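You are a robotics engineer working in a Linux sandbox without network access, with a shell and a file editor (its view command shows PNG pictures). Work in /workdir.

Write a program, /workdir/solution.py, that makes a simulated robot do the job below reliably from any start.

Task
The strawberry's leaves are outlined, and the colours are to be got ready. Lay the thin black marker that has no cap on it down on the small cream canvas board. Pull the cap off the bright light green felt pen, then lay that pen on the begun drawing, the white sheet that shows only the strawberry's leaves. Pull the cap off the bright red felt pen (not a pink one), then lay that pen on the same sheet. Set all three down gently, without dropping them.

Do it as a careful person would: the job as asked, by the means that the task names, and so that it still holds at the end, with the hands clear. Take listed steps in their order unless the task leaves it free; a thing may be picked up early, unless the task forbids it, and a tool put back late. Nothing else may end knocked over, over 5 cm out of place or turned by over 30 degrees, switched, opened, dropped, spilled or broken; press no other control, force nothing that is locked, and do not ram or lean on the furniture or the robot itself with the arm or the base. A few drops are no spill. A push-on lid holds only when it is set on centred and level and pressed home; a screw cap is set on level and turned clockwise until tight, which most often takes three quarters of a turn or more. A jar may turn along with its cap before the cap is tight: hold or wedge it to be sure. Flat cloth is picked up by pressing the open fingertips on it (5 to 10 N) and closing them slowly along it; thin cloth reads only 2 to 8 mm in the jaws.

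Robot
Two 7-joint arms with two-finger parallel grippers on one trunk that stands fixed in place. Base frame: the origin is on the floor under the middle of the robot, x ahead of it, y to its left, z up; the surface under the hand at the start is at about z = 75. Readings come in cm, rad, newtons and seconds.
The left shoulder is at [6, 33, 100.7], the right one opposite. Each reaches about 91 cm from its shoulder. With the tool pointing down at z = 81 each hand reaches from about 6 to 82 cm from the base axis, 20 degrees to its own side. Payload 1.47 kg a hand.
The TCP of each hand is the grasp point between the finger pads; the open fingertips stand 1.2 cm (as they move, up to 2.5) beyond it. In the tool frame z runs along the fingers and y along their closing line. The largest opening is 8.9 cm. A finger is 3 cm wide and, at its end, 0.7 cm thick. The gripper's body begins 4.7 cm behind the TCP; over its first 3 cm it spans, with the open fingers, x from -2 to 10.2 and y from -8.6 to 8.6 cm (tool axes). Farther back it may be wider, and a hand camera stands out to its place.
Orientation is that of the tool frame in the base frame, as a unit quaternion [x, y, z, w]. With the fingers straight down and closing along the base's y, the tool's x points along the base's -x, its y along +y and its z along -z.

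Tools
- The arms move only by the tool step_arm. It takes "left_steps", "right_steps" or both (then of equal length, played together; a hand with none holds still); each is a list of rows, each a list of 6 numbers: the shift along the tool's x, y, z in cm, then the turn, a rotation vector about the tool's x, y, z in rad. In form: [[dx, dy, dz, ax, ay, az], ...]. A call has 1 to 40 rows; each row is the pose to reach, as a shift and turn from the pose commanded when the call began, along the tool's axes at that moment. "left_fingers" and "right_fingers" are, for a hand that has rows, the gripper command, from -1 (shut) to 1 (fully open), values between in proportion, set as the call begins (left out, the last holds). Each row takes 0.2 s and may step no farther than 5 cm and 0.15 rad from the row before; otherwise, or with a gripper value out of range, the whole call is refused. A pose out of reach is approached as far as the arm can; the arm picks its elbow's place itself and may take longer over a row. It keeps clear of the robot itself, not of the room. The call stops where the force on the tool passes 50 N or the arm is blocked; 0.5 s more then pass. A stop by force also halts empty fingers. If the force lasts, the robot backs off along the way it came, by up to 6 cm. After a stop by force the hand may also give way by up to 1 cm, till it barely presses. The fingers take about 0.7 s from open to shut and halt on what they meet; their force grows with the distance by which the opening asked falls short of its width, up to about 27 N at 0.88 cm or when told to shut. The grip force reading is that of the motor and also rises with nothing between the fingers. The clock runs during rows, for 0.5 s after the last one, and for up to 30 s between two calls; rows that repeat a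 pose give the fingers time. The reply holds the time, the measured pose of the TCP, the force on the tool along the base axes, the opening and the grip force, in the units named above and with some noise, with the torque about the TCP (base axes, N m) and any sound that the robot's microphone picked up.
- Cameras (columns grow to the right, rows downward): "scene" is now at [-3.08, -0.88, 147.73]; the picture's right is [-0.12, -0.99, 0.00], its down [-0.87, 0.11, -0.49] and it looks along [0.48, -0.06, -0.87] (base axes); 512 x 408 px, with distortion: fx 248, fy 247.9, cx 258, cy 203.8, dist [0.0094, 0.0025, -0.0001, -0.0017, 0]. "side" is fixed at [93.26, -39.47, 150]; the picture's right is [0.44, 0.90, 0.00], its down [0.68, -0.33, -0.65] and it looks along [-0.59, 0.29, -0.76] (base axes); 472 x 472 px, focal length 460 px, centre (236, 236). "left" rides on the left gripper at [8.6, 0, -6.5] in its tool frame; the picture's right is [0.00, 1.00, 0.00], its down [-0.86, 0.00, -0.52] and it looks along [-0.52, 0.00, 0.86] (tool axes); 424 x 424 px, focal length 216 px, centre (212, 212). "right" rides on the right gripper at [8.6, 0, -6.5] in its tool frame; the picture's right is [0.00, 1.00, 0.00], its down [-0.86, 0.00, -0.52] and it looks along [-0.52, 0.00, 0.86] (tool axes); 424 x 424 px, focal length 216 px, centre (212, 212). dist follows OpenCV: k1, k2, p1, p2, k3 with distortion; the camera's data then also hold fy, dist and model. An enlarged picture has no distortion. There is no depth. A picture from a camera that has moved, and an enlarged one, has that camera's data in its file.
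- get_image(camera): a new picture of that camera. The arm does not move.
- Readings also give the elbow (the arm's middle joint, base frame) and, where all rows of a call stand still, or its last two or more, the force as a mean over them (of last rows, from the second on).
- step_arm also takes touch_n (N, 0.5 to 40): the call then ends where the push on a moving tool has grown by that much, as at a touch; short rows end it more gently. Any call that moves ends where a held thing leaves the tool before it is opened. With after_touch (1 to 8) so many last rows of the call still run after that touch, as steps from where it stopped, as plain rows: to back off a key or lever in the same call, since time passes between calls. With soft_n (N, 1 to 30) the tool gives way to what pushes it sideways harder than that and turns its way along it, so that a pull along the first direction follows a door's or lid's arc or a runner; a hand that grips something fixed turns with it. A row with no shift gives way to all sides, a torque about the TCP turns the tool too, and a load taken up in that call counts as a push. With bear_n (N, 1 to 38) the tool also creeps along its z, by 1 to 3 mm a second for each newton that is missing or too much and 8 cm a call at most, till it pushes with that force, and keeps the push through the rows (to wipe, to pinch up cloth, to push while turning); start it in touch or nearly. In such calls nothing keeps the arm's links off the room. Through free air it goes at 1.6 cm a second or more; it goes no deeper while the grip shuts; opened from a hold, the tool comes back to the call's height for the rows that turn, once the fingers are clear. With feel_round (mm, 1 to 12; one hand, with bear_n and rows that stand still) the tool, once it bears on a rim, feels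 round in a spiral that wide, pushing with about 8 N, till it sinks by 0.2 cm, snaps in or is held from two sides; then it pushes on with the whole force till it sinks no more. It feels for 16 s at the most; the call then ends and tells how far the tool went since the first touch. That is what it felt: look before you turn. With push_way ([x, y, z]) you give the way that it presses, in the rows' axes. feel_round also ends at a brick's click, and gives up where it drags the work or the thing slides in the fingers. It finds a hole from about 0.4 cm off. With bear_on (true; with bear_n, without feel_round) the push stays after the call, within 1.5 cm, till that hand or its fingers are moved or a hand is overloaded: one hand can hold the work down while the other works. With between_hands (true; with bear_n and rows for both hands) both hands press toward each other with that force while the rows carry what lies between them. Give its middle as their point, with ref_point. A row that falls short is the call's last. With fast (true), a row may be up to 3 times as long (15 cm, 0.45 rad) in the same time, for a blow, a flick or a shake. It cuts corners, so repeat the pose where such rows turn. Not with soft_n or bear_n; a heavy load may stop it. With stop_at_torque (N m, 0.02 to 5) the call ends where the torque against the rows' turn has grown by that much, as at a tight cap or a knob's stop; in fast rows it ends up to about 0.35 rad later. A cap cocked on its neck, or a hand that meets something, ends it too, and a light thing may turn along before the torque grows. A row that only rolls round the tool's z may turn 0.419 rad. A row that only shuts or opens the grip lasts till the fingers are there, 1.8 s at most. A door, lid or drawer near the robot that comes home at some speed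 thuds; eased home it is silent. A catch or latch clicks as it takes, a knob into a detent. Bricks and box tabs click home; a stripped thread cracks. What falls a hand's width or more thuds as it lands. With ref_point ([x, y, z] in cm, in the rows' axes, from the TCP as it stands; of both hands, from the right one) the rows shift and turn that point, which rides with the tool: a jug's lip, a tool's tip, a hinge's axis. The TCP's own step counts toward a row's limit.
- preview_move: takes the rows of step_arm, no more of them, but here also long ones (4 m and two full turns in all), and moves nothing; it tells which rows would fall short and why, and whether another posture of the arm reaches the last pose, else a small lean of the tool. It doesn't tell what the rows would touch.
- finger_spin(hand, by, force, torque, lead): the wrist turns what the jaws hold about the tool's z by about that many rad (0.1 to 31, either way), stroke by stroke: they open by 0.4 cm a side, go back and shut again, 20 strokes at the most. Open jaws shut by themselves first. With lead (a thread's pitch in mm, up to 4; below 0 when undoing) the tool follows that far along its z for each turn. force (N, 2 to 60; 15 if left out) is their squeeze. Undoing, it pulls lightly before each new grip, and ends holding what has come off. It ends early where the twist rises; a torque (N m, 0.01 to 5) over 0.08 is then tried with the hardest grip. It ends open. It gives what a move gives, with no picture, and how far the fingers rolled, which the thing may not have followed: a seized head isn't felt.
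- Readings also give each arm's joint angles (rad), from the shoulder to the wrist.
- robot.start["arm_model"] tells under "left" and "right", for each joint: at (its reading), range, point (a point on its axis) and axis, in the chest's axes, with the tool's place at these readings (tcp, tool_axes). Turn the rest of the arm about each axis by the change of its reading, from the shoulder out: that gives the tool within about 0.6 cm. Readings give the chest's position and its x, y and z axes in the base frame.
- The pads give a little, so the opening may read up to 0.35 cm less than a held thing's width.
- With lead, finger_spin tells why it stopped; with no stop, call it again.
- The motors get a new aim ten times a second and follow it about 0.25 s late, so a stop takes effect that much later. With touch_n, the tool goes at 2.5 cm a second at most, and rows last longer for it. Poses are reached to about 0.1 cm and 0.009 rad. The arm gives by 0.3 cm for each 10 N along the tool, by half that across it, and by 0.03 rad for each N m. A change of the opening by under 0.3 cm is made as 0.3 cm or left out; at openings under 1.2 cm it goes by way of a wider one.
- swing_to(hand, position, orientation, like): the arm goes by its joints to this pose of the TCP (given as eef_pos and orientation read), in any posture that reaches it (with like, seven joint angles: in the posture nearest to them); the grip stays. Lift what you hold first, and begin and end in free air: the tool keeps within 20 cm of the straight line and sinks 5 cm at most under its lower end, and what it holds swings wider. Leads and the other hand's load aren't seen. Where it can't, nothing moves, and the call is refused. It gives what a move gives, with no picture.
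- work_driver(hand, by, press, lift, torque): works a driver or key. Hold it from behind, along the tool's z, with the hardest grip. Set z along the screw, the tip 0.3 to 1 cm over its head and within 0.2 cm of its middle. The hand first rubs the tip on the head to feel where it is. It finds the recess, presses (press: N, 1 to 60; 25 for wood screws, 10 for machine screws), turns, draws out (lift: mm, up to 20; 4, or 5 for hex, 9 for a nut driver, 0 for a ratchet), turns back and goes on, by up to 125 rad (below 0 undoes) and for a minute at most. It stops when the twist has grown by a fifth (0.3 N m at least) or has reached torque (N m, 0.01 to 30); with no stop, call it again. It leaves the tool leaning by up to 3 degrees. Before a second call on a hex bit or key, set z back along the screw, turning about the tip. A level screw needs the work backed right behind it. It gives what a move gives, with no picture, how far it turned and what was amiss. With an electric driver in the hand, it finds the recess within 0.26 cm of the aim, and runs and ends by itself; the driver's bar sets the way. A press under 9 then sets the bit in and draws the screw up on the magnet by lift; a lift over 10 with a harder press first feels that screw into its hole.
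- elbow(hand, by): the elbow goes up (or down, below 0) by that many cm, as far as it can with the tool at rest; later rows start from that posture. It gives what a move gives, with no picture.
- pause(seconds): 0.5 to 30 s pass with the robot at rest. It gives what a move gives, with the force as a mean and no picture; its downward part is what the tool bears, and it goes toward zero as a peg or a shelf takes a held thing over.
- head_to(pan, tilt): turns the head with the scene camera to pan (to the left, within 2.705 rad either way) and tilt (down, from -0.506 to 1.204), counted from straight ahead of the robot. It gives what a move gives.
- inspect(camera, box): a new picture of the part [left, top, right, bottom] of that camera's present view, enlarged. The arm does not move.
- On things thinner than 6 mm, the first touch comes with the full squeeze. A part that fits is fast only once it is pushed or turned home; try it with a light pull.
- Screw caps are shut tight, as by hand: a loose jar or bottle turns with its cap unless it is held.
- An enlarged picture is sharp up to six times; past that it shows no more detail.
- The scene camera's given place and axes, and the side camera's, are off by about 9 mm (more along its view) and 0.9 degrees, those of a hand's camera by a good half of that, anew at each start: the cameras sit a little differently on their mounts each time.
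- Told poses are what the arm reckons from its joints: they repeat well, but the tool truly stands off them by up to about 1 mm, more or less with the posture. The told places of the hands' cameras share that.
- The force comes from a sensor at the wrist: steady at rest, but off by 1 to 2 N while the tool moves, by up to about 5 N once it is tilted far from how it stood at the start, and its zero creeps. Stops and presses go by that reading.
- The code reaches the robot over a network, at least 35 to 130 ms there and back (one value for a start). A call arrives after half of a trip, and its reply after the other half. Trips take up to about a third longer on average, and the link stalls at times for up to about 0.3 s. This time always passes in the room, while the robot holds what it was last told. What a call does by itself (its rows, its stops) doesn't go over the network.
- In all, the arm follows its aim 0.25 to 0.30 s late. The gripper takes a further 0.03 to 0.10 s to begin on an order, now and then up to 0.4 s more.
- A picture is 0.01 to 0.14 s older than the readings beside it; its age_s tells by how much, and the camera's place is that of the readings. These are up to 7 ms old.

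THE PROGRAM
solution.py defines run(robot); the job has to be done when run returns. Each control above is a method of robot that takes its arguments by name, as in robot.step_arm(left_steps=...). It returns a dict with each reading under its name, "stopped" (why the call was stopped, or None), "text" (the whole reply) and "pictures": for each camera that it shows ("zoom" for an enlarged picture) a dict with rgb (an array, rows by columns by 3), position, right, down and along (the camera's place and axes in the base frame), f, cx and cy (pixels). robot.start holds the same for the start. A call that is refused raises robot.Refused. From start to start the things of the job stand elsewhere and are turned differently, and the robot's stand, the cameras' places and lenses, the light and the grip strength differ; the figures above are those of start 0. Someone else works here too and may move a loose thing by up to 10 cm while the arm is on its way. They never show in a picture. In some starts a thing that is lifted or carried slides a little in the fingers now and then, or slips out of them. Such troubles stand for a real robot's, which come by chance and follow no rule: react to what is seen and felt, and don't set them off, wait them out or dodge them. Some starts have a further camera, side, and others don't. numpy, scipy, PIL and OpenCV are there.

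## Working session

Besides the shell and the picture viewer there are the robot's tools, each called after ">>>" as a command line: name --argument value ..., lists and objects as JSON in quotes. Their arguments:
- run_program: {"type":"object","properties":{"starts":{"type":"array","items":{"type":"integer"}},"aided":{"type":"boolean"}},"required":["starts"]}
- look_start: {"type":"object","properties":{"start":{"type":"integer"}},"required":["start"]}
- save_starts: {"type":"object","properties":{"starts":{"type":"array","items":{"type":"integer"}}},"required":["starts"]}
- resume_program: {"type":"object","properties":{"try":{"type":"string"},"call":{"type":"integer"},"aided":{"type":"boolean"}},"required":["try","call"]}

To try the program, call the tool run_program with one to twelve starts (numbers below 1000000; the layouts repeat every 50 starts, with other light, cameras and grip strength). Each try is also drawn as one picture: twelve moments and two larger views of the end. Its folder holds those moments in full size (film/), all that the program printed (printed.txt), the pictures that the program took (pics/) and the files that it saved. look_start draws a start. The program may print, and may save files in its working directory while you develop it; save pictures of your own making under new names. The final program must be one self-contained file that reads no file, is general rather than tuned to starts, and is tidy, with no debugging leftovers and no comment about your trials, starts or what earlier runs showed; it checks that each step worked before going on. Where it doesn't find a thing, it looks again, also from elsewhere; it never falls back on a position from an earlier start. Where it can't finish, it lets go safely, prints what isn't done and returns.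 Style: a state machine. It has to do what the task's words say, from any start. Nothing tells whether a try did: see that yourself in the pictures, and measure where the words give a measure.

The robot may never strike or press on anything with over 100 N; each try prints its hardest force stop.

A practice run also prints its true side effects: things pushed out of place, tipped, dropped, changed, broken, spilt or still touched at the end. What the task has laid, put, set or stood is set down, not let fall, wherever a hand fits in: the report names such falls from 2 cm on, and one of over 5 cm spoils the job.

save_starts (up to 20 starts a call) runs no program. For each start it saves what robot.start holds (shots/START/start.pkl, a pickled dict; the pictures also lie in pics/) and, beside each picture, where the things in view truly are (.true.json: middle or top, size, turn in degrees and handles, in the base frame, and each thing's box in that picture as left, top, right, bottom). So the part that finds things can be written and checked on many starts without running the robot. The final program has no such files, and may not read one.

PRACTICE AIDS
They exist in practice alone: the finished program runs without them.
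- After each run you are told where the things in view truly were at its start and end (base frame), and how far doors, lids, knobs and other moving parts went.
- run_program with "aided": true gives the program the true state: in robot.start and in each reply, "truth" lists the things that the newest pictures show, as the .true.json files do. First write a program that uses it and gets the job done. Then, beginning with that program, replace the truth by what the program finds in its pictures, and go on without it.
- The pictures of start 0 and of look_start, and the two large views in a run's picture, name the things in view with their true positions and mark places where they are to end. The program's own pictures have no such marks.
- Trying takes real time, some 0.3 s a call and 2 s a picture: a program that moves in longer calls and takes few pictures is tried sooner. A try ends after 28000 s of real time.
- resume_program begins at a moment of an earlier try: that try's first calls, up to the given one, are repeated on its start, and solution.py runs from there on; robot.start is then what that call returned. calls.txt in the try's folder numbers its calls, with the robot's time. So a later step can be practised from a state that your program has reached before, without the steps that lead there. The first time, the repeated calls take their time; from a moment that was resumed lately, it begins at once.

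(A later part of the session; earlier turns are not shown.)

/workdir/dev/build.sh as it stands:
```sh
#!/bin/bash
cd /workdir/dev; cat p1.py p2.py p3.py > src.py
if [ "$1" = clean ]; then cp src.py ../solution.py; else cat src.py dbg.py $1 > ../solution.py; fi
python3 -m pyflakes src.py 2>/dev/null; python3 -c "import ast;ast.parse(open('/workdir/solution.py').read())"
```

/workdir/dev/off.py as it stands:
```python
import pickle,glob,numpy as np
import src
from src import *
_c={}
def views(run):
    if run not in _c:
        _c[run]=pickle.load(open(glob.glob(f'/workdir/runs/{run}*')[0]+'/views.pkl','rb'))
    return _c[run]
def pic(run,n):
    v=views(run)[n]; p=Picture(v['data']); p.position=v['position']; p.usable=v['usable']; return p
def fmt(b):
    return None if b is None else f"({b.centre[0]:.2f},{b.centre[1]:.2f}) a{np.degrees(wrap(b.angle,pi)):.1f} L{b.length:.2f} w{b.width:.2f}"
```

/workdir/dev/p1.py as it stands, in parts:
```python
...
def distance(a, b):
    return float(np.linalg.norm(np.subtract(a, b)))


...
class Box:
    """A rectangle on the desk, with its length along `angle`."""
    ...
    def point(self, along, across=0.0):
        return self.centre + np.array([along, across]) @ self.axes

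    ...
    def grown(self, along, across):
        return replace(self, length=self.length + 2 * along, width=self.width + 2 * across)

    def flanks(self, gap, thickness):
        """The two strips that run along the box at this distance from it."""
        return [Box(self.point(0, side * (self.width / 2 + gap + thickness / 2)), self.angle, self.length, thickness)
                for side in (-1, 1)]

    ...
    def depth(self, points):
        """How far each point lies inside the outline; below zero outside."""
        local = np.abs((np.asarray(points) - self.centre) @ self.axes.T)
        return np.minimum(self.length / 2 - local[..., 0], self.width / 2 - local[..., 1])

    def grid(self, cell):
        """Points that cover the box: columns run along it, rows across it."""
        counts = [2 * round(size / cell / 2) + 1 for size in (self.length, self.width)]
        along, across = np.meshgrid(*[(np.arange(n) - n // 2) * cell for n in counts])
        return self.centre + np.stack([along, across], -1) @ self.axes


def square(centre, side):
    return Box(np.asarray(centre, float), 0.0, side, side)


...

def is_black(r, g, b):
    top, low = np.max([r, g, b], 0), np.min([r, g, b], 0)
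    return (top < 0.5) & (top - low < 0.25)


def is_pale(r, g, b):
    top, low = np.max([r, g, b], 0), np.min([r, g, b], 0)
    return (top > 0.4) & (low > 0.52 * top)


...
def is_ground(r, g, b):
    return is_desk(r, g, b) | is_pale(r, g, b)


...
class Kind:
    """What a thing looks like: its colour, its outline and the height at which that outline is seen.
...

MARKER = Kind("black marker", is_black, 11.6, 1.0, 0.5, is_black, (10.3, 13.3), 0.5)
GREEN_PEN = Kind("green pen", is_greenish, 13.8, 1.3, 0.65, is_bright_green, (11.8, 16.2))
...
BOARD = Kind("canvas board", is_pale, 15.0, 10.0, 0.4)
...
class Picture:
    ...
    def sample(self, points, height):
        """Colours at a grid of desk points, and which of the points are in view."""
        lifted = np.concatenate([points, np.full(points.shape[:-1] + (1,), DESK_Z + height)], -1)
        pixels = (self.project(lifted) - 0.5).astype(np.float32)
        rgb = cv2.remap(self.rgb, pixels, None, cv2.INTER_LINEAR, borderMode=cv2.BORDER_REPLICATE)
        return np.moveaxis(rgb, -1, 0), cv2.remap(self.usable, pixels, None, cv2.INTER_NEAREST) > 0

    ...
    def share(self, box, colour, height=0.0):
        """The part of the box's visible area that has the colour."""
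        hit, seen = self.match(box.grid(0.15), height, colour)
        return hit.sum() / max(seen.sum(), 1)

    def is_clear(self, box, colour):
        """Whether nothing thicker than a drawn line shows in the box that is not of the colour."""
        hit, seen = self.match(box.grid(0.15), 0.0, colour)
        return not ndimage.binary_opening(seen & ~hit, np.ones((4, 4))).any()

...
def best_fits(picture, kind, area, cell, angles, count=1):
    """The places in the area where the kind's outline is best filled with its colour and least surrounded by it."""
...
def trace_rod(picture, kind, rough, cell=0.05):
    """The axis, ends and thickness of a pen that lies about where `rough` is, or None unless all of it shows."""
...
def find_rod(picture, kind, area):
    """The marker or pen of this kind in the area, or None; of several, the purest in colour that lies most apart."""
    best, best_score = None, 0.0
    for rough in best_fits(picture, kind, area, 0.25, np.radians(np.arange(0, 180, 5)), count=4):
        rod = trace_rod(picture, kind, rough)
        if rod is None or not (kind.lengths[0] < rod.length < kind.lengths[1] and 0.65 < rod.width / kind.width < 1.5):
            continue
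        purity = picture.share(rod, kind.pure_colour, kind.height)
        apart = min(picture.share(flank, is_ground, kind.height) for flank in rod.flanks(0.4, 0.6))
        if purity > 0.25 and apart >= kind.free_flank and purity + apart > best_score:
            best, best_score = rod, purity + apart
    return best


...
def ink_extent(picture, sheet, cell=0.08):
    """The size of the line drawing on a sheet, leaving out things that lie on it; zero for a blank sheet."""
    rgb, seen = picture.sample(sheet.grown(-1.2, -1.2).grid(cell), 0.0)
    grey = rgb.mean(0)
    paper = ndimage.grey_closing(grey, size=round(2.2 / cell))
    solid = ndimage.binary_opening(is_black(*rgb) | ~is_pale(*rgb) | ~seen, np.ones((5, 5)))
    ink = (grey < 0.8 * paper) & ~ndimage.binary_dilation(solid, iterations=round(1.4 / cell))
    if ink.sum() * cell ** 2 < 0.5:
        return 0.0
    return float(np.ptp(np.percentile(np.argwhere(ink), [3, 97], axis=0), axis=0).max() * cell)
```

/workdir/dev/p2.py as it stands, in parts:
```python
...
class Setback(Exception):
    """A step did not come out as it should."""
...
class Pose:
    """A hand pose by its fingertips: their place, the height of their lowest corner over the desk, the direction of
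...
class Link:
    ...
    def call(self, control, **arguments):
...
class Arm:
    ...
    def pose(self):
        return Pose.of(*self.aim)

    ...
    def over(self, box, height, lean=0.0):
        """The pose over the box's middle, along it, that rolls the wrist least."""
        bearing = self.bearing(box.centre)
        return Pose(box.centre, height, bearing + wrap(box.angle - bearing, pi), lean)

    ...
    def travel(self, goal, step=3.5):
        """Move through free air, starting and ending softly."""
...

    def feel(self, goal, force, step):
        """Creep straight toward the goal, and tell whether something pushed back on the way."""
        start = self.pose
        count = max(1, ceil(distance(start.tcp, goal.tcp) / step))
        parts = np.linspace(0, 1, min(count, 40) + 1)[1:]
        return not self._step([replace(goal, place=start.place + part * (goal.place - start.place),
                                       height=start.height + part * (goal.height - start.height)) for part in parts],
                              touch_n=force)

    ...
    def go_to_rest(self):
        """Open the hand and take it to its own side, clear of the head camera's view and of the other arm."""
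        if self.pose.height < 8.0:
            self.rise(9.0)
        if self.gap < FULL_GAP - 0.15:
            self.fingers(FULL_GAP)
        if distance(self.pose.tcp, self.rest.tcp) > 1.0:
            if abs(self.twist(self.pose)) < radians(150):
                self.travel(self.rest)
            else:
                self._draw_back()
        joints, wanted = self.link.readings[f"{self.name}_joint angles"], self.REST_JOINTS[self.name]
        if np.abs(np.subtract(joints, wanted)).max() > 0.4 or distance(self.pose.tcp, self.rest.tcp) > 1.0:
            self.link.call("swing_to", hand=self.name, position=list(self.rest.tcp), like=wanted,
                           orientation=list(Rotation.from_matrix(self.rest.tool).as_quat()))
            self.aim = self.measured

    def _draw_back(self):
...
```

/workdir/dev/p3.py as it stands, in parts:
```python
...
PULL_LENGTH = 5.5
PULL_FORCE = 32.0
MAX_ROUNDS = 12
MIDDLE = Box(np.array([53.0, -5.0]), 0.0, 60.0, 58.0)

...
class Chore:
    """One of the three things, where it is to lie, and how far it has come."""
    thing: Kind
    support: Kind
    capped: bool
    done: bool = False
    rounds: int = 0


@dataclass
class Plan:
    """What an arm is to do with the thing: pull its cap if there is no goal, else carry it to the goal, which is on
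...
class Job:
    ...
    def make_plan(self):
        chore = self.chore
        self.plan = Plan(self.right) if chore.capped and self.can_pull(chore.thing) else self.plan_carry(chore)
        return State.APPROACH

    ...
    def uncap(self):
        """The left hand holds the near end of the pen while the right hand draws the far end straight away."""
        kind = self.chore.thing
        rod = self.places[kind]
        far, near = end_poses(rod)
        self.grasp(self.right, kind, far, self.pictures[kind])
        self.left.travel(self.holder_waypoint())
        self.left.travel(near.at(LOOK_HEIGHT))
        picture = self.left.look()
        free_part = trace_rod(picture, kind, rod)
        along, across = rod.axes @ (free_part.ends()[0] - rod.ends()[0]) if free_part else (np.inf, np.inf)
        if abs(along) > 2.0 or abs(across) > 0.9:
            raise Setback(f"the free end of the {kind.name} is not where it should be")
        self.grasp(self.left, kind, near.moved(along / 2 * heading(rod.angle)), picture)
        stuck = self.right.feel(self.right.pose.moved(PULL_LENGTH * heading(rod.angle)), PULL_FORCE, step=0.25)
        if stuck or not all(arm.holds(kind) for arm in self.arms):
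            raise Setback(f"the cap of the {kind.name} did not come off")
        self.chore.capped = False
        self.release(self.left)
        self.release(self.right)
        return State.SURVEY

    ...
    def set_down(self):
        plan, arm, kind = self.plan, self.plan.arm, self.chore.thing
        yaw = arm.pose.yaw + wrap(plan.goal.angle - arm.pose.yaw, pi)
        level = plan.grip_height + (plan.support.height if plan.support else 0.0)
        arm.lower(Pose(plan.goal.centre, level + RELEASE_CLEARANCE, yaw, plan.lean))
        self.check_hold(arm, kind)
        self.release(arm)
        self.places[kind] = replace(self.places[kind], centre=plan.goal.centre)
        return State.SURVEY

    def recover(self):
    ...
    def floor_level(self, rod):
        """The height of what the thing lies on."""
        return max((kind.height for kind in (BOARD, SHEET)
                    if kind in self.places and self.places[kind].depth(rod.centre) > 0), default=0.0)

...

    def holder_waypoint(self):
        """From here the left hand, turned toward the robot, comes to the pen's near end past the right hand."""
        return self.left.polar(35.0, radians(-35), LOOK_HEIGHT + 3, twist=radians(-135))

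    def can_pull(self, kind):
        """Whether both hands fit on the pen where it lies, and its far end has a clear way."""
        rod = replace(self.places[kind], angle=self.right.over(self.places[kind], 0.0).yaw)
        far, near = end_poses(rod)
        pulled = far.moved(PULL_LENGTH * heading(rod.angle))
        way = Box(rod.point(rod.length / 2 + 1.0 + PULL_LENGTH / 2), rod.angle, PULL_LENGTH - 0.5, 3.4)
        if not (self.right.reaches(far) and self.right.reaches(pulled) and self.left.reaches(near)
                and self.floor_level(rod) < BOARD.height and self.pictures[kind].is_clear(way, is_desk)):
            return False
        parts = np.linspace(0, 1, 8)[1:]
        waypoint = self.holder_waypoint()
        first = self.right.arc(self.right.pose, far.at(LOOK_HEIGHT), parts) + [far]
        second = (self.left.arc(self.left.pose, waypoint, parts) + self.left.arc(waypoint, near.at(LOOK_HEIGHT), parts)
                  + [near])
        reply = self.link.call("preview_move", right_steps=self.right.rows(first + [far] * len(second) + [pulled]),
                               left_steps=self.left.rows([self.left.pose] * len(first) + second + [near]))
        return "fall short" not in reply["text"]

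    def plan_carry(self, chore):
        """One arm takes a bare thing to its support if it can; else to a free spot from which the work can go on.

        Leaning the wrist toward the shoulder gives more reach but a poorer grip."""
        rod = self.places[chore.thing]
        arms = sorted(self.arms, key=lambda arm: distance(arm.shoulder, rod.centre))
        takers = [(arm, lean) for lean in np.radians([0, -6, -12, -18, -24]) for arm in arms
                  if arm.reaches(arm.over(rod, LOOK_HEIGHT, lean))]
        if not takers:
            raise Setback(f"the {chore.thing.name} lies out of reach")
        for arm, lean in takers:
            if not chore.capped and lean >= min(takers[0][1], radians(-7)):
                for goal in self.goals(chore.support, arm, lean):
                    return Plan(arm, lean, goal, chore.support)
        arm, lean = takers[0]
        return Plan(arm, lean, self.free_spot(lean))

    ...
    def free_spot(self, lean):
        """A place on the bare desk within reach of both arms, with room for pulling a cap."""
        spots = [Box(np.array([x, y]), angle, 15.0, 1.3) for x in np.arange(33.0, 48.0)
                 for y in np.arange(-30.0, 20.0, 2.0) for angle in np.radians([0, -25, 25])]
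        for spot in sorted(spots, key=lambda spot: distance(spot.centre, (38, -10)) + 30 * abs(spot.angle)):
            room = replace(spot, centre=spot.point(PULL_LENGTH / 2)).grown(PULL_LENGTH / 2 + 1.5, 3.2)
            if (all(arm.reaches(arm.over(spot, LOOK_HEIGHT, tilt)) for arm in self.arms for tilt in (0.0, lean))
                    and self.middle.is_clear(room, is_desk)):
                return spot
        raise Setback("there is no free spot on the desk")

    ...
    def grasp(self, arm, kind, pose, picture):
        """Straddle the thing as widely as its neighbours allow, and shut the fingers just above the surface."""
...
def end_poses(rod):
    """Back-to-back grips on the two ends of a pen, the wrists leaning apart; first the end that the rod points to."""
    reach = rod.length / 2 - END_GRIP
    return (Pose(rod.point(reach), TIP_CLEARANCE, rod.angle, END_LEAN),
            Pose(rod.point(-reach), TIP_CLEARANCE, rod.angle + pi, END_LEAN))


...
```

```bash
cd /workdir/dev; python3 - <<'EOF'
s=open('p1.py').read()
s=s.replace('''def is_black(r, g, b):
    top, low = np.max([r, g, b], 0), np.min([r, g, b], 0)
    return (top < 0.5) & (top - low < 0.25)
''','''def is_darker_than_around(r, g, b):
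    top, low = np.max([r, g, b], 0), np.min([r, g, b], 0)
    return (top < 0.44 * np.percentile(top, 85)) & (top - low < 0.25)


def is_black(r, g, b):
    top, low = np.max([r, g, b], 0), np.min([r, g, b], 0)
    return (top < 0.33) & (top - low < 0.15)
''')
s=s.replace('Kind("black marker", is_black, 11.6','Kind("black marker", is_darker_than_around, 11.6')
s=s.replace("ndimage.binary_opening(is_black(*rgb) | ~is_pale(*rgb) | ~seen","ndimage.binary_opening(is_darker_than_around(*rgb) | ~is_pale(*rgb) | ~seen")
s=s.replace("return (top > 0.4) & (low > 0.52 * top)","return (top > 0.33) & (low > 0.52 * top)")
open('p1.py','w').write(s)

s=open('p2.py').read()
s=s.replace('''        joints, wanted = self.link.readings[f"{self.name}_joint angles"], self.REST_JOINTS[self.name]
        if np.abs(np.subtract(joints, wanted)).max() > 0.4 or distance(self.pose.tcp, self.rest.tcp) > 1.0:
            self.link.call("swing_to", hand=self.name, position=list(self.rest.tcp), like=wanted,
                           orientation=list(Rotation.from_matrix(self.rest.tool).as_quat()))
            self.aim = self.measured
''','''        joints, wanted = self.link.readings[f"{self.name}_joint angles"], self.REST_JOINTS[self.name]
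        if np.abs(np.subtract(joints, wanted)).max() > 0.4 or distance(self.pose.tcp, self.rest.tcp) > 1.0:
            self.swing(self.rest, wanted)
''')
s=s.replace('''    def feel(self''','''    def swing(self, goal, joints):
        """Go to the goal in the posture nearest to these joint angles."""
        self.link.call("swing_to", hand=self.name, position=list(goal.tcp), like=joints,
                       orientation=list(Rotation.from_matrix(goal.tool).as_quat()))
        self.aim = self.measured
        if distance(self.aim[0], goal.tcp) > 0.8:
            raise Setback(f"the {self.name} hand did not swing to {np.round(goal.place)}")

    def feel(self''')
open('p2.py','w').write(s)

s=open('p3.py').read()
a=s.index('    def holder_waypoint'); b=s.index('    def plan_carry')
s=s[:a]+'''    def can_pull(self, kind):
        """Whether both hands fit on the pen where it lies, and its far end has a clear way."""
        rod = replace(self.places[kind], angle=self.right.over(self.places[kind], 0.0).yaw)
        way = Box(rod.point(rod.length / 2 + 1.0 + PULL_LENGTH / 2), rod.angle, PULL_LENGTH - 0.5, 3.4)
        return (PULL_ZONE.depth(rod.centre) > 0 and abs(rod.angle) < PULL_SLANT
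                and self.floor_level(rod) < BOARD.height and self.pictures[kind].is_clear(way, is_desk))

'''+s[b:]
s=s.replace("        self.left.travel(self.holder_waypoint())\n","        self.left.swing(HOLDER_READY, HOLDER_JOINTS)\n")
s=s.replace('''MAX_ROUNDS = 12
''','''# Where a pen pointing away from the robot suits both arms, and the posture from which the left takes its near end.
PULL_ZONE = Box(np.array([39.0, -13.0]), 0.0, 17.0, 38.0)
PULL_SLANT = radians(30)
HOLDER_READY = Pose(np.array([32.0, 16.0]), 13.0, pi)
HOLDER_JOINTS = [0.6, -0.45, 0.0, 2.7, -0.2, 0.75, -2.4]
MAX_ROUNDS = 12
''')
s=s.replace('''        self.plan = Plan(self.right) if chore.capped and self.can_pull(chore.thing) else self.plan_carry(chore)
''','''        pull = chore.capped and chore.pulls < 2 and self.can_pull(chore.thing)
        self.plan = Plan(self.right) if pull else self.plan_carry(chore)
''')
s=s.replace('''    rounds: int = 0

''','''    rounds: int = 0
    pulls: int = 0

''')
s=s.replace('''        far, near = end_poses(rod)
        self.grasp(self.right''','''        far, near = end_poses(rod)
        self.chore.pulls += 1
        self.grasp(self.right''')
s=s.replace('''centre=plan.goal.centre)
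        return''','''centre=plan.goal.centre)
        self.chore.pulls = 0
        return''')
s=s.replace('''        spots = [Box(np.array([x, y]), angle, 15.0, 1.3) for x in np.arange(33.0, 48.0)
                 for y in np.arange(-30.0, 20.0, 2.0) for angle in np.radians([0, -25, 25])]
        for spot in sorted(spots, key=lambda spot: distance(spot.centre, (38, -10)) + 30 * abs(spot.angle)):''','''        spots = [Box(place, angle, 15.0, 1.3) for place in PULL_ZONE.grown(-1.5, 12).grid(1.0).reshape(-1, 2)
                 for angle in np.radians([0, -22, 22])]
        for spot in sorted(spots, key=lambda spot: distance(spot.centre, PULL_ZONE.centre) + 10 * abs(spot.angle)):''')
open('p3.py','w').write(s)
EOF
./build.sh
cat > t2.py <<'EOF'
from off import *
for run,ns in (('007_start1',[3,5,8,10,12,13,14,19,20,21,174,176,177]),('007_start2',[3,5,74,75]),('005',[3,4,7,8,59,65,70,89,99,106,110,119])):
  for n in ns:
    p=pic(run,n); hand=p.rgb.shape[0]==424
    area=square(p.position[:2],40) if hand else Box(np.array([50.,0]),0,62,120)
    r=find_rod(p,MARKER,area)
    print(run,n,'H' if hand else 'Z',fmt(r), r and round(p.share(r,is_black,.5),2), r and [round(p.share(f,is_ground,.5),2) for f in r.flanks(.4,.6)])
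EOF
python3 t2.py
```

```text
007_start1 3 Z (67.35,-12.52) a52.0 L11.88 w1.25 0.59 [np.float64(1.0), np.float64(1.0)]
007_start1 5 H (65.36,-12.81) a52.1 L11.86 w0.95 0.54 [np.float64(1.0), np.float64(1.0)]
007_start1 8 H (65.36,-12.84) a52.2 L11.85 w0.95 0.53 [np.float64(1.0), np.float64(1.0)]
007_start1 10 Z None None None
007_start1 12 Z None None None
007_start1 13 Z None None None
007_start1 14 Z None None None
007_start1 19 H None None None
007_start1 20 H None None None
007_start1 21 H (35.91,31.21) a-80.7 L11.95 w1.20 0.53 [np.float64(1.0), np.float64(1.0)]
007_start1 174 Z None None None
007_start1 176 Z None None None
007_start1 177 Z None None None
007_start2 3 Z (62.16,-19.18) a52.2 L11.44 w1.15 0.57 [np.float64(1.0), np.float64(1.0)]
007_start2 5 Z None None None
007_start2 74 Z (37.33,18.67) a-73.1 L11.77 w1.05 0.51 [np.float64(1.0), np.float64(1.0)]
007_start2 75 Z (37.38,18.68) a-73.0 L11.87 w1.12 0.51 [np.float64(1.0), np.float64(1.0)]
005 3 Z (62.17,-19.16) a52.2 L11.54 w1.20 0.57 [np.float64(1.0), np.float64(1.0)]
005 4 H (65.37,-17.82) a52.4 L11.80 w0.95 0.61 [np.float64(1.0), np.float64(1.0)]
005 7 Z (39.68,-1.32) a89.8 L11.62 w1.10 0.43 [np.float64(1.0), np.float64(1.0)]
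005 8 H (41.92,-0.03) a-89.4 L11.65 w0.95 0.46 [np.float64(1.0), np.float64(1.0)]
005 59 Z None None None
005 65 Z None None None
005 70 Z None None None
005 89 Z (41.84,-1.55) a-85.0 L11.97 w1.10 0.65 [np.float64(0.53), np.float64(1.0)]
005 99 H (44.18,-0.27) a-84.7 L12.04 w1.10 0.65 [np.float64(0.51), np.float64(1.0)]
005 106 H (44.09,-0.46) a-84.1 L11.76 w0.90 0.72 [np.float64(0.52), np.float64(1.0)]
005 110 H (44.26,-0.19) a-84.2 L11.61 w0.85 0.63 [np.float64(0.53), np.float64(1.0)]
005 119 H (44.08,-0.54) a-84.0 L11.71 w0.90 0.69 [np.float64(0.51), np.float64(1.0)]
```

```bash
cd /workdir/dev; cat > t3.py <<'EOF'
from off import *
for n in (174,176,12):
  p=pic('007_start1',n)
  for area in (square((35.6,31.4),26),Box(np.array([50.,0]),0,62,120)):
    for rough in best_fits(p,MARKER,area,0.25,np.radians(np.arange(0,180,5)),count=4):
        r=trace_rod(p,MARKER,rough)
        print(n,fmt(rough),fmt(r),r and round(p.share(r,is_black,.5),2), r and [round(p.share(f,is_ground,.5),2) for f in r.flanks(.4,.6)])
p=pic('007_start1',174)
b=Box(np.array([35.6,31.4]),np.radians(-81),20,2.4)
rgb,seen=p.sample(b.grid(0.03),0.5)
m=is_darker_than_around(*rgb)
im=np.vstack([(np.moveaxis(rgb,0,-1)*200).clip(0,255),np.dstack([m*255]*3),np.dstack([is_ground(*rgb)*255]*3)]).astype(np.uint8)
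cv2.imwrite('m.png',cv2.resize(im[...,::-1],None,fx=2,fy=2))
EOF
python3 t3.py
```

```text
174 (35.85,31.44) a-80.0 L11.60 w1.00 (35.78,31.53) a-80.2 L12.24 w1.70 0.58 [np.float64(1.0), np.float64(1.0)]
174 (35.81,31.52) a-80.0 L11.60 w1.00 (35.79,31.51) a-80.3 L12.24 w1.70 0.58 [np.float64(1.0), np.float64(1.0)]
174 (50.00,0.00) a0.0 L11.60 w1.00 None None None
174 (50.00,-1.50) a0.0 L11.60 w1.00 None None None
174 (50.00,1.50) a0.0 L11.60 w1.00 None None None
176 (35.85,31.44) a-80.0 L11.60 w1.00 (35.78,31.53) a-80.0 L12.19 w1.70 0.56 [np.float64(1.0), np.float64(1.0)]
176 (65.50,13.75) a-90.0 L11.60 w1.00 (65.93,15.28) a86.2 L14.76 w1.80 0.35 [np.float64(0.35), np.float64(0.19)]
176 (61.25,13.75) a-90.0 L11.60 w1.00 (61.42,15.16) a86.4 L14.91 w1.70 0.33 [np.float64(0.19), np.float64(1.0)]
176 (35.77,31.76) a-80.0 L11.60 w1.00 (35.78,31.53) a-80.1 L12.14 w1.70 0.57 [np.float64(1.0), np.float64(1.0)]
176 (72.29,13.86) a85.0 L11.60 w1.00 (72.74,15.22) a84.6 L14.84 w1.85 0.0 [np.float64(1.0), np.float64(0.7)]
12 (35.60,31.40) a-80.0 L11.60 w1.00 (35.70,31.34) a-80.2 L12.19 w1.70 0.6 [np.float64(1.0), np.float64(1.0)]
12 (35.61,31.23) a-80.0 L11.60 w1.00 (35.70,31.36) a-80.1 L12.19 w1.70 0.59 [np.float64(1.0), np.float64(1.0)]
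12 (50.00,0.00) a0.0 L11.60 w1.00 None None None
12 (50.00,-1.50) a0.0 L11.60 w1.00 None None None
12 (50.00,1.50) a0.0 L11.60 w1.00 None None None
```

View /workdir/dev/m.png

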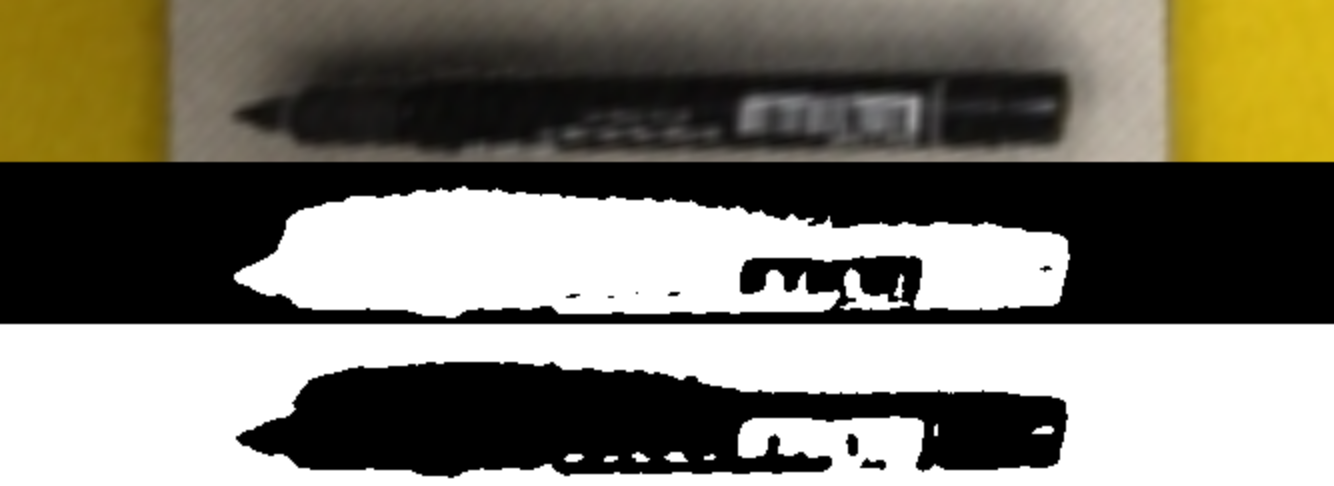

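```bash
cd /workdir/dev; sed -i 's/np.percentile(top, 85))/np.percentile(top, 75))/; s/0.65 < rod.width \/ kind.width < 1.5)/0.65 < rod.width \/ kind.width < 2.0)/' p1.py; ./build.sh; python3 t2.py | cut -c1-70
```

```text
007_start1 3 Z (67.36,-12.52) a52.0 L11.88 w1.20 0.59 [np.float64(1.0)
007_start1 5 H (65.34,-12.83) a52.1 L11.81 w0.95 0.55 [np.float64(1.0)
007_start1 8 H (65.34,-12.86) a52.2 L11.80 w0.95 0.55 [np.float64(1.0)
007_start1 10 Z None None None
007_start1 12 Z (35.78,31.35) a-79.8 L12.09 w1.50 0.71 [np.float64(1.0
007_start1 13 Z (35.71,31.29) a-80.0 L11.94 w1.55 0.7 [np.float64(1.0)
007_start1 14 Z None None None
007_start1 19 H None None None
007_start1 20 H None None None
007_start1 21 H (35.94,31.19) a-80.3 L11.85 w0.95 0.69 [np.float64(1.0
007_start1 174 Z (35.85,31.52) a-80.2 L12.14 w1.55 0.72 [np.float64(1.
007_start1 176 Z (35.90,31.53) a-79.8 L12.04 w1.25 0.76 [np.float64(1.
007_start1 177 Z None None None
007_start2 3 Z (62.16,-19.18) a52.3 L11.44 w1.15 0.57 [np.float64(1.0)
007_start2 5 Z (65.32,-17.89) a52.2 L11.44 w1.15 0.56 [np.float64(1.0)
007_start2 74 Z (37.33,18.67) a-73.1 L11.77 w1.05 0.51 [np.float64(1.0
007_start2 75 Z (37.40,18.66) a-73.0 L11.82 w1.10 0.52 [np.float64(1.0
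005 3 Z (62.18,-19.16) a52.2 L11.49 w1.15 0.57 [np.float64(1.0), np.fl
005 4 H (65.37,-17.82) a52.3 L11.75 w0.95 0.61 [np.float64(1.0), np.fl
005 7 Z (39.68,-1.29) a89.9 L11.67 w1.10 0.42 [np.float64(1.0), np.flo
005 8 H (41.92,-0.03) a-89.5 L11.65 w0.95 0.46 [np.float64(1.0), np.fl
005 59 Z None None None
005 65 Z None None None
005 70 Z None None None
005 89 Z (41.85,-1.55) a-85.2 L11.97 w1.10 0.64 [np.float64(0.53), np.
005 99 H (44.17,-0.27) a-84.7 L12.04 w1.05 0.66 [np.float64(0.51), np.
005 106 H (44.09,-0.46) a-84.1 L11.76 w0.90 0.72 [np.float64(0.52), np
005 110 H (44.26,-0.19) a-84.2 L11.61 w0.85 0.63 [np.float64(0.53), np
005 119 H (44.08,-0.54) a-84.0 L11.71 w0.90 0.69 [np.float64(0.51), np
```

>>> run_program --starts '[2,1]'

```text
start 2: the program ran to its end; ended at 438 s after 216 calls; force stops 1, the hardest at 50 N; side effects: none; picture: runs/008_start2/film.png
truly, at the start (base frame, cm): fine marker middle [65.4, -17.6, 75.5], turned 142.0 degrees; canvas board middle [37.0, 19.1, 75.2], turned 107.0 degrees; lime felt pen middle [36.0, -12.0, 75.6], turned -90.0 degrees; begun strawberry drawing middle [62.1, -12.6, 75.0], its own corners [[52.0, 2.5, 75.0], [51.2, -27.2, 75.0], [72.2, -27.7, 75.0], [73.0, 2.0, 75.0]], 100% lying open; felt pen middle [36.0, -22.0, 75.6], turned -90.0 degrees; felt pen cap middle [30.3, -22.0, 75.6], turned -90.0 degrees; lime felt pen cap middle [30.3, -12.0, 75.6], turned -90.0 degrees; felt pen cap middle [56.8, 4.7, 75.6], turned -3.0 degrees; felt pen middle [57.1, 10.5, 75.6], turned -3.0 degrees; forest felt pen cap middle [60.8, 4.6, 75.6], turned -4.0 degrees; sky felt pen cap middle [62.2, 4.8, 75.6], turned -4.0 degrees; forest felt pen middle [61.2, 10.3, 75.6], turned -4.0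 degrees; navy felt pen cap middle [63.5, 4.7, 75.6], turned 86.0 degrees; sky felt pen middle [62.6, 10.5, 75.6], turned -4.0 degrees; navy felt pen middle [64.0, 10.5, 75.6], turned 86.0 degrees; felt pen cap middle [65.1, 4.7, 75.6], turned -4.0 degrees
truly, at the end (base frame, cm): fine marker middle [37.1, 19.1, 75.9], turned -163.0 degrees; canvas board middle [37.0, 19.1, 75.2], turned 107.0 degrees; lime felt pen middle [61.0, -13.1, 75.7], turned -2.0 degrees; begun strawberry drawing middle [62.1, -12.6, 75.0], its own corners [[52.0, 2.5, 75.0], [51.2, -27.2, 75.0], [72.2, -27.7, 75.0], [73.0, 2.0, 75.0]], 100% lying open; felt pen middle [55.9, -13.0, 75.7], turned -2.0 degrees; strawberry colouring page middle [58.5, -52.5, 75.0], its own corners [[47.5, -38.0, 75.0], [48.5, -67.7, 75.0], [69.5, -67.0, 75.0], [68.5, -37.3, 75.0]], 100% lying open; pencil sketch of cherries middle [58.5, 48.5, 75.0], its own corners [[47.5, 55.1, 75.0], [48.5, 40.4, 75.0], [69.5, 41.8, 75.0], [68.5, 56.6, 75.0]], 100% lying open; ruler middle [64.0, 63.5, 75.1], turned -2.0 degrees; dot-to-dot sheet middle [58.0, 30.0, 75.0], its own corners [[47.9, 37.9, 75.0], [47.1, 23.2, 75.0], [68.1, 22.0, 75.0], [68.9, 36.8, 75.0]], 100% lying open; paint dish middle [66.5, -80.0, 77.3], turned -90.0 degrees
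 -0.1, 2.4, 2.3, 0.1, 0.8, 0.6] ['stops so far: 1, the hardest at 50 N']
   412.7 step_ r n4 (43.26,-7.91) h2.05 y0 l-0 gap 3.57 F[-0.3, -0.3, -0.4] q[-1.9, -0.3, 2.5, 2.3, 0.3, 0.6, 0.4] ['stops so far: 1, the hardest at 50 N']
   416.0 step_ r n13 (43.24,-7.83) h0.22 y0 l-0 gap 3.57 F[-0.4, 0.1, -0.3] q[-1.9, -0.3, 2.5, 2.3, 0.3, 0.6, 0.3] ['stops so far: 1, the hardest at 50 N']
   417.3 step_ r n1 (43.24,-7.83) h0.23 y0 l-0 gap 1.33 F[-0.5, 0.1, -0.6] q[-1.9, -0.3, 2.5, 2.3, 0.3, 0.6, 0.3] ['stops so far: 1, the hardest at 50 N']
   418.6 step_ r n3 (43.28,-7.84) h3.05 y0 l0 gap 1.33 F[-0.5, -0.5, -0.5] q[-1.9, -0.3, 2.5, 2.3, 0.3, 0.7, 0.4] ['stops so far: 1, the hardest at 50 N']
== carry red pen
   422.5 step_ r n16 (56.04,-12.63) h2.95 y88 l-0 gap 1.33 F[-0.3, 0.0, -0.7] q[-2.3, -0.5, 2.7, 1.9, 0.3, 0.8, -1.4] ['stops so far: 1, the hardest at 50 N']
== set_down red pen
   423.7 step_ r n2 (56.23,-12.61) h2.25 y88 l-0 gap 1.33 F[-0.4, 0.3, -0.1] q[-2.3, -0.5, 2.7, 1.9, 0.3, 0.8, -1.4] ['stops so far: 1, the hardest at 50 N']
   426.8 step_ r n12 (56.12,-12.60) h0.48 y88 l-0 gap 1.29 F[-0.2, -0.1, -0.4] q[-2.3, -0.6, 2.7, 1.9, 0.4, 0.7, -1.4] ['stops so far: 1, the hardest at 50 N']
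   427.9 step_ r n1 (56.11,-12.59) h0.47 y88 l-0 gap 2.55 F[-0.3, -0.1, -0.3] q[-2.3, -0.6, 2.7, 1.9, 0.4, 0.7, -1.4] ['stops so far: 1, the hardest at 50 N']
   429.5 step_ r n4 (56.12,-12.60) h9.10 y88 l-0 gap 2.55 F[-0.4, 0.2, -0.4] q[-2.3, -0.4, 2.6, 1.9, 0.3, 0.9, -1.3] ['stops so far: 1, the hardest at 50 N']
== survey red pen
   431.0 step_ r n1 (56.15,-12.62) h9.00 y88 l-0 gap 8.89 F[-0.3, 0.2, -0.4] q[-2.3, -0.4, 2.6, 1.9, 0.3, 0.9, -1.3] ['stops so far: 1, the hardest at 50 N']
   436.5 step_ r n24 (32.12,-59.14) h16.98 y-45 l0 gap 8.89 F[-0.7, -0.1, -0.1] q[-2.8, 0.6, 2.1, 2.4, -0.6, 1.2, 0.5] ['stops so far: 1, the hardest at 50 N']
  pic42 flats canvas board [('(37.66,18.65) a-73.0 ', [True, True, True])]
  pic43 flats canvas board [('(37.71,18.51) a-74.0 ', [True, True, True, True]), ('(51.36,29.38) a84.0 L', [True, True, True])]
  pic42 rod black marker (38.05,18.58) a-73.6 L11.77 w1.05
  pic42 flats begun drawing [('(61.63,-12.81) a88.0 ', [True, True, True, True])]
  pic42 rod green pen (60.82,-13.05) a87.8 L13.23 w1.65
  pic42 rod red pen None
  pic44 rod red pen (55.85,-12.98) a87.6 L13.38 w1.55
== recover red pen
Done: the marker lies on the board and both uncapped pens lie on the drawing.
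head [2.63 1.12] eye [[0.31, 0.09, 0.37], [0.35, 0.24, 0.49]]

start 1: the program ran to its end; ended at 421 s after 223 calls; force stops 2, the hardest at 50 N; side effects: none; picture: runs/008_start1/film.png
truly, at the start (base frame, cm): fine marker middle [65.4, -12.6, 75.5], turned 142.0 degrees; canvas board middle [35.9, 31.4, 75.2], turned -82.0 degrees; lime felt pen middle [36.0, -7.0, 75.6], turned -90.0 degrees; begun strawberry drawing middle [62.1, -7.6, 75.0], its own corners [[52.0, 7.5, 75.0], [51.2, -22.2, 75.0], [72.2, -22.7, 75.0], [73.0, 7.0, 75.0]], 100% lying open; felt pen middle [36.0, -17.0, 75.6], turned -90.0 degrees; felt pen middle [57.1, 15.5, 75.6], turned -3.0 degrees; felt pen cap middle [56.8, 9.7, 75.6], turned -3.0 degrees; felt pen cap middle [30.3, -17.0, 75.6], turned -90.0 degrees; forest felt pen middle [61.2, 15.3, 75.6], turned -4.0 degrees; forest felt pen cap middle [60.8, 9.6, 75.6], turned -4.0 degrees; sky felt pen middle [62.6, 15.5, 75.6], turned -4.0 degrees; strawberry colouring page middle [58.5, -47.5, 75.0], its own corners [[47.5, -33.0, 75.0], [48.5, -62.7, 75.0], [69.5, -62.0, 75.0], [68.5, -32.3, 75.0]], 100% lying open; fine marker cap middle [70.8, -29.2, 75.7], turned 70.0 degrees; sky felt pen cap middle [62.2, 9.8, 75.6], turned -4.0 degrees; navy felt pen middle [64.0, 15.5, 75.6], turned 86.0 degrees; navy felt pen cap middle [63.5, 9.7, 75.6], turned 86.0 degrees
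truly, at the end (base frame, cm): fine marker middle [36.0, 31.5, 75.9], turned -172.0 degrees; canvas board middle [35.9, 31.4, 75.2], turned -82.0 degrees; lime felt pen middle [62.2, -7.6, 75.7], turned -1.0 degrees; begun strawberry drawing middle [62.1, -7.6, 75.0], its own corners [[52.0, 7.5, 75.0], [51.2, -22.2, 75.0], [72.2, -22.7, 75.0], [73.0, 7.0, 75.0]], 100% lying open; felt pen middle [37.4, -17.2, 75.7], turned -89.0 degrees; pencil sketch of cherries middle [58.5, 53.5, 75.0], its own corners [[47.5, 60.1, 75.0], [48.6, 45.4, 75.0], [69.5, 46.8, 75.0], [68.5, 61.6, 75.0]], 100% lying open; strawberry colouring page middle [58.5, -47.5, 75.0], its own corners [[47.5, -33.0, 75.0], [48.5, -62.7, 75.0], [69.5, -62.0, 75.0], [68.5, -32.3, 75.0]], 100% lying open; ruler middle [64.0, 68.5, 75.1], turned -2.0 degrees; dot-to-dot sheet middle [58.0, 35.0, 75.0], its own corners [[47.9, 42.9, 75.0], [47.1, 28.2, 75.0], [68.1, 27.0, 75.0], [68.9, 41.8, 75.0]], 100% lying open; paint dish middle [66.5, -75.0, 77.3], turned -90.0 degrees
truly, parts that move: ink pad lid turns from 0 (shut) to 180 (open) degrees: 180 at the start, 180 to 180 on the way, 180 at the end
, 0.4, 0.5] q[-2.1, -0.3, 2.4, 2.3, 0.4, 0.8, 0.1] ['stops so far: 2, the hardest at 50 N']
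   395.7 step_ r n1 (42.88,-17.04) h0.19 y1 l12 gap 1.27 F[-0.3, 0.4, 0.5] q[-2.1, -0.3, 2.4, 2.3, 0.4, 0.8, 0.1] ['stops so far: 2, the hardest at 50 N']
   399.3 swing l n0 (31.95,16.00) h13.02 y180 l-0 gap 8.88 F[0.0, 0.0, -0.4] q[0.7, -0.5, -0.2, 2.7, -0.1, 0.9, -2.5] ['stops so far: 2, the hardest at 50 N']
   402.1 step_ l n12 (33.33,-11.76) h9.51 y-179 l10 gap 8.88 F[0.0, -0.1, 0.0] q[1.0, 0.2, 0.1, 2.1, -0.3, 0.8, -1.9] ['left hand out of reach, approached as far as the arm can: row 10 (row 10: the arm would meet the other arm; sh', 'stops so far: 2, the hardest at 50 N']
UNCAP: the left hand did not get to [ 31. -17.]
== recover red pen
   403.1 step_ r n1 (42.86,-17.04) h0.20 y1 l12 gap 2.6 F[-0.3, 0.1, 0.2] q[-2.0, -0.3, 2.4, 2.3, 0.4, 0.8, 0.1] ['stops so far: 2, the hardest at 50 N']
   404.6 step_ r n4 (42.81,-17.03) h9.09 y1 l12 gap 2.6 F[-0.2, 0.1, 0.3] q[-1.9, -0.1, 2.3, 2.2, 0.2, 1.0, 0.2] ['stops so far: 2, the hardest at 50 N']
   409.2 step_ l n20 (50.38,27.80) h13.37 y-67 l5 gap 8.88 F[-0.4, -0.1, -0.4] q[0.5, 0.0, -0.3, 2.2, -0.1, 1.0, -1.0] ['stops so far: 2, the hardest at 50 N']
   413.9 step_ l n20 (32.09,59.11) h17.11 y45 l-0 gap 8.88 F[-0.1, -0.2, -0.3] q[-0.1, -0.4, -0.6, 2.4, -0.3, 1.1, 0.2] ['stops so far: 2, the hardest at 50 N']
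   415.4 swing l n0 (32.21,59.16) h17.02 y45 l0 gap 8.88 F[-0.2, -0.1, 0.2] q[-0.7, -0.3, -0.1, 2.4, -0.0, 1.0, 0.0] ['stops so far: 2, the hardest at 50 N']
   416.9 step_ r n1 (42.81,-17.04) h9.04 y1 l12 gap 8.88 F[-0.4, 0.1, 0.3] q[-1.9, -0.1, 2.3, 2.2, 0.2, 1.0, 0.2] ['stops so far: 2, the hardest at 50 N']
   420.3 step_ r n14 (32.26,-59.15) h17.03 y-45 l-0 gap 8.88 F[-0.5, 0.0, 0.4] q[-2.8, 0.6, 2.1, 2.4, -0.6, 1.2, 0.5] ['stops so far: 2, the hardest at 50 N']
== survey red pen
  pic55 flats canvas board []
  pic56 flats canvas board [('(35.53,31.48) a-81.0 ', [True, True, True, True]), ('(49.59,35.57) a84.0 L', [False, True, True, True])]
  pic55 rod black marker None
  pic57 rod black marker (35.71,31.51) a-81.1 L12.18 w1.55
  pic55 flats begun drawing [('(62.23,-7.42) a89.0 L', [True, True, True, True])]
  pic55 rod green pen (62.34,-7.14) a88.7 L13.58 w1.75
  pic55 rod red pen (36.98,-17.16) a1.5 L14.62 w1.45
== recover red pen
Not done: the cap is still on the red pen.
Not done: the red pen is not seen to lie on the begun drawing.
head [-2.01 -0.17] eye [[-0.12, 0.46, 0.85], [-0.53, 0.13, 0.44]]
```

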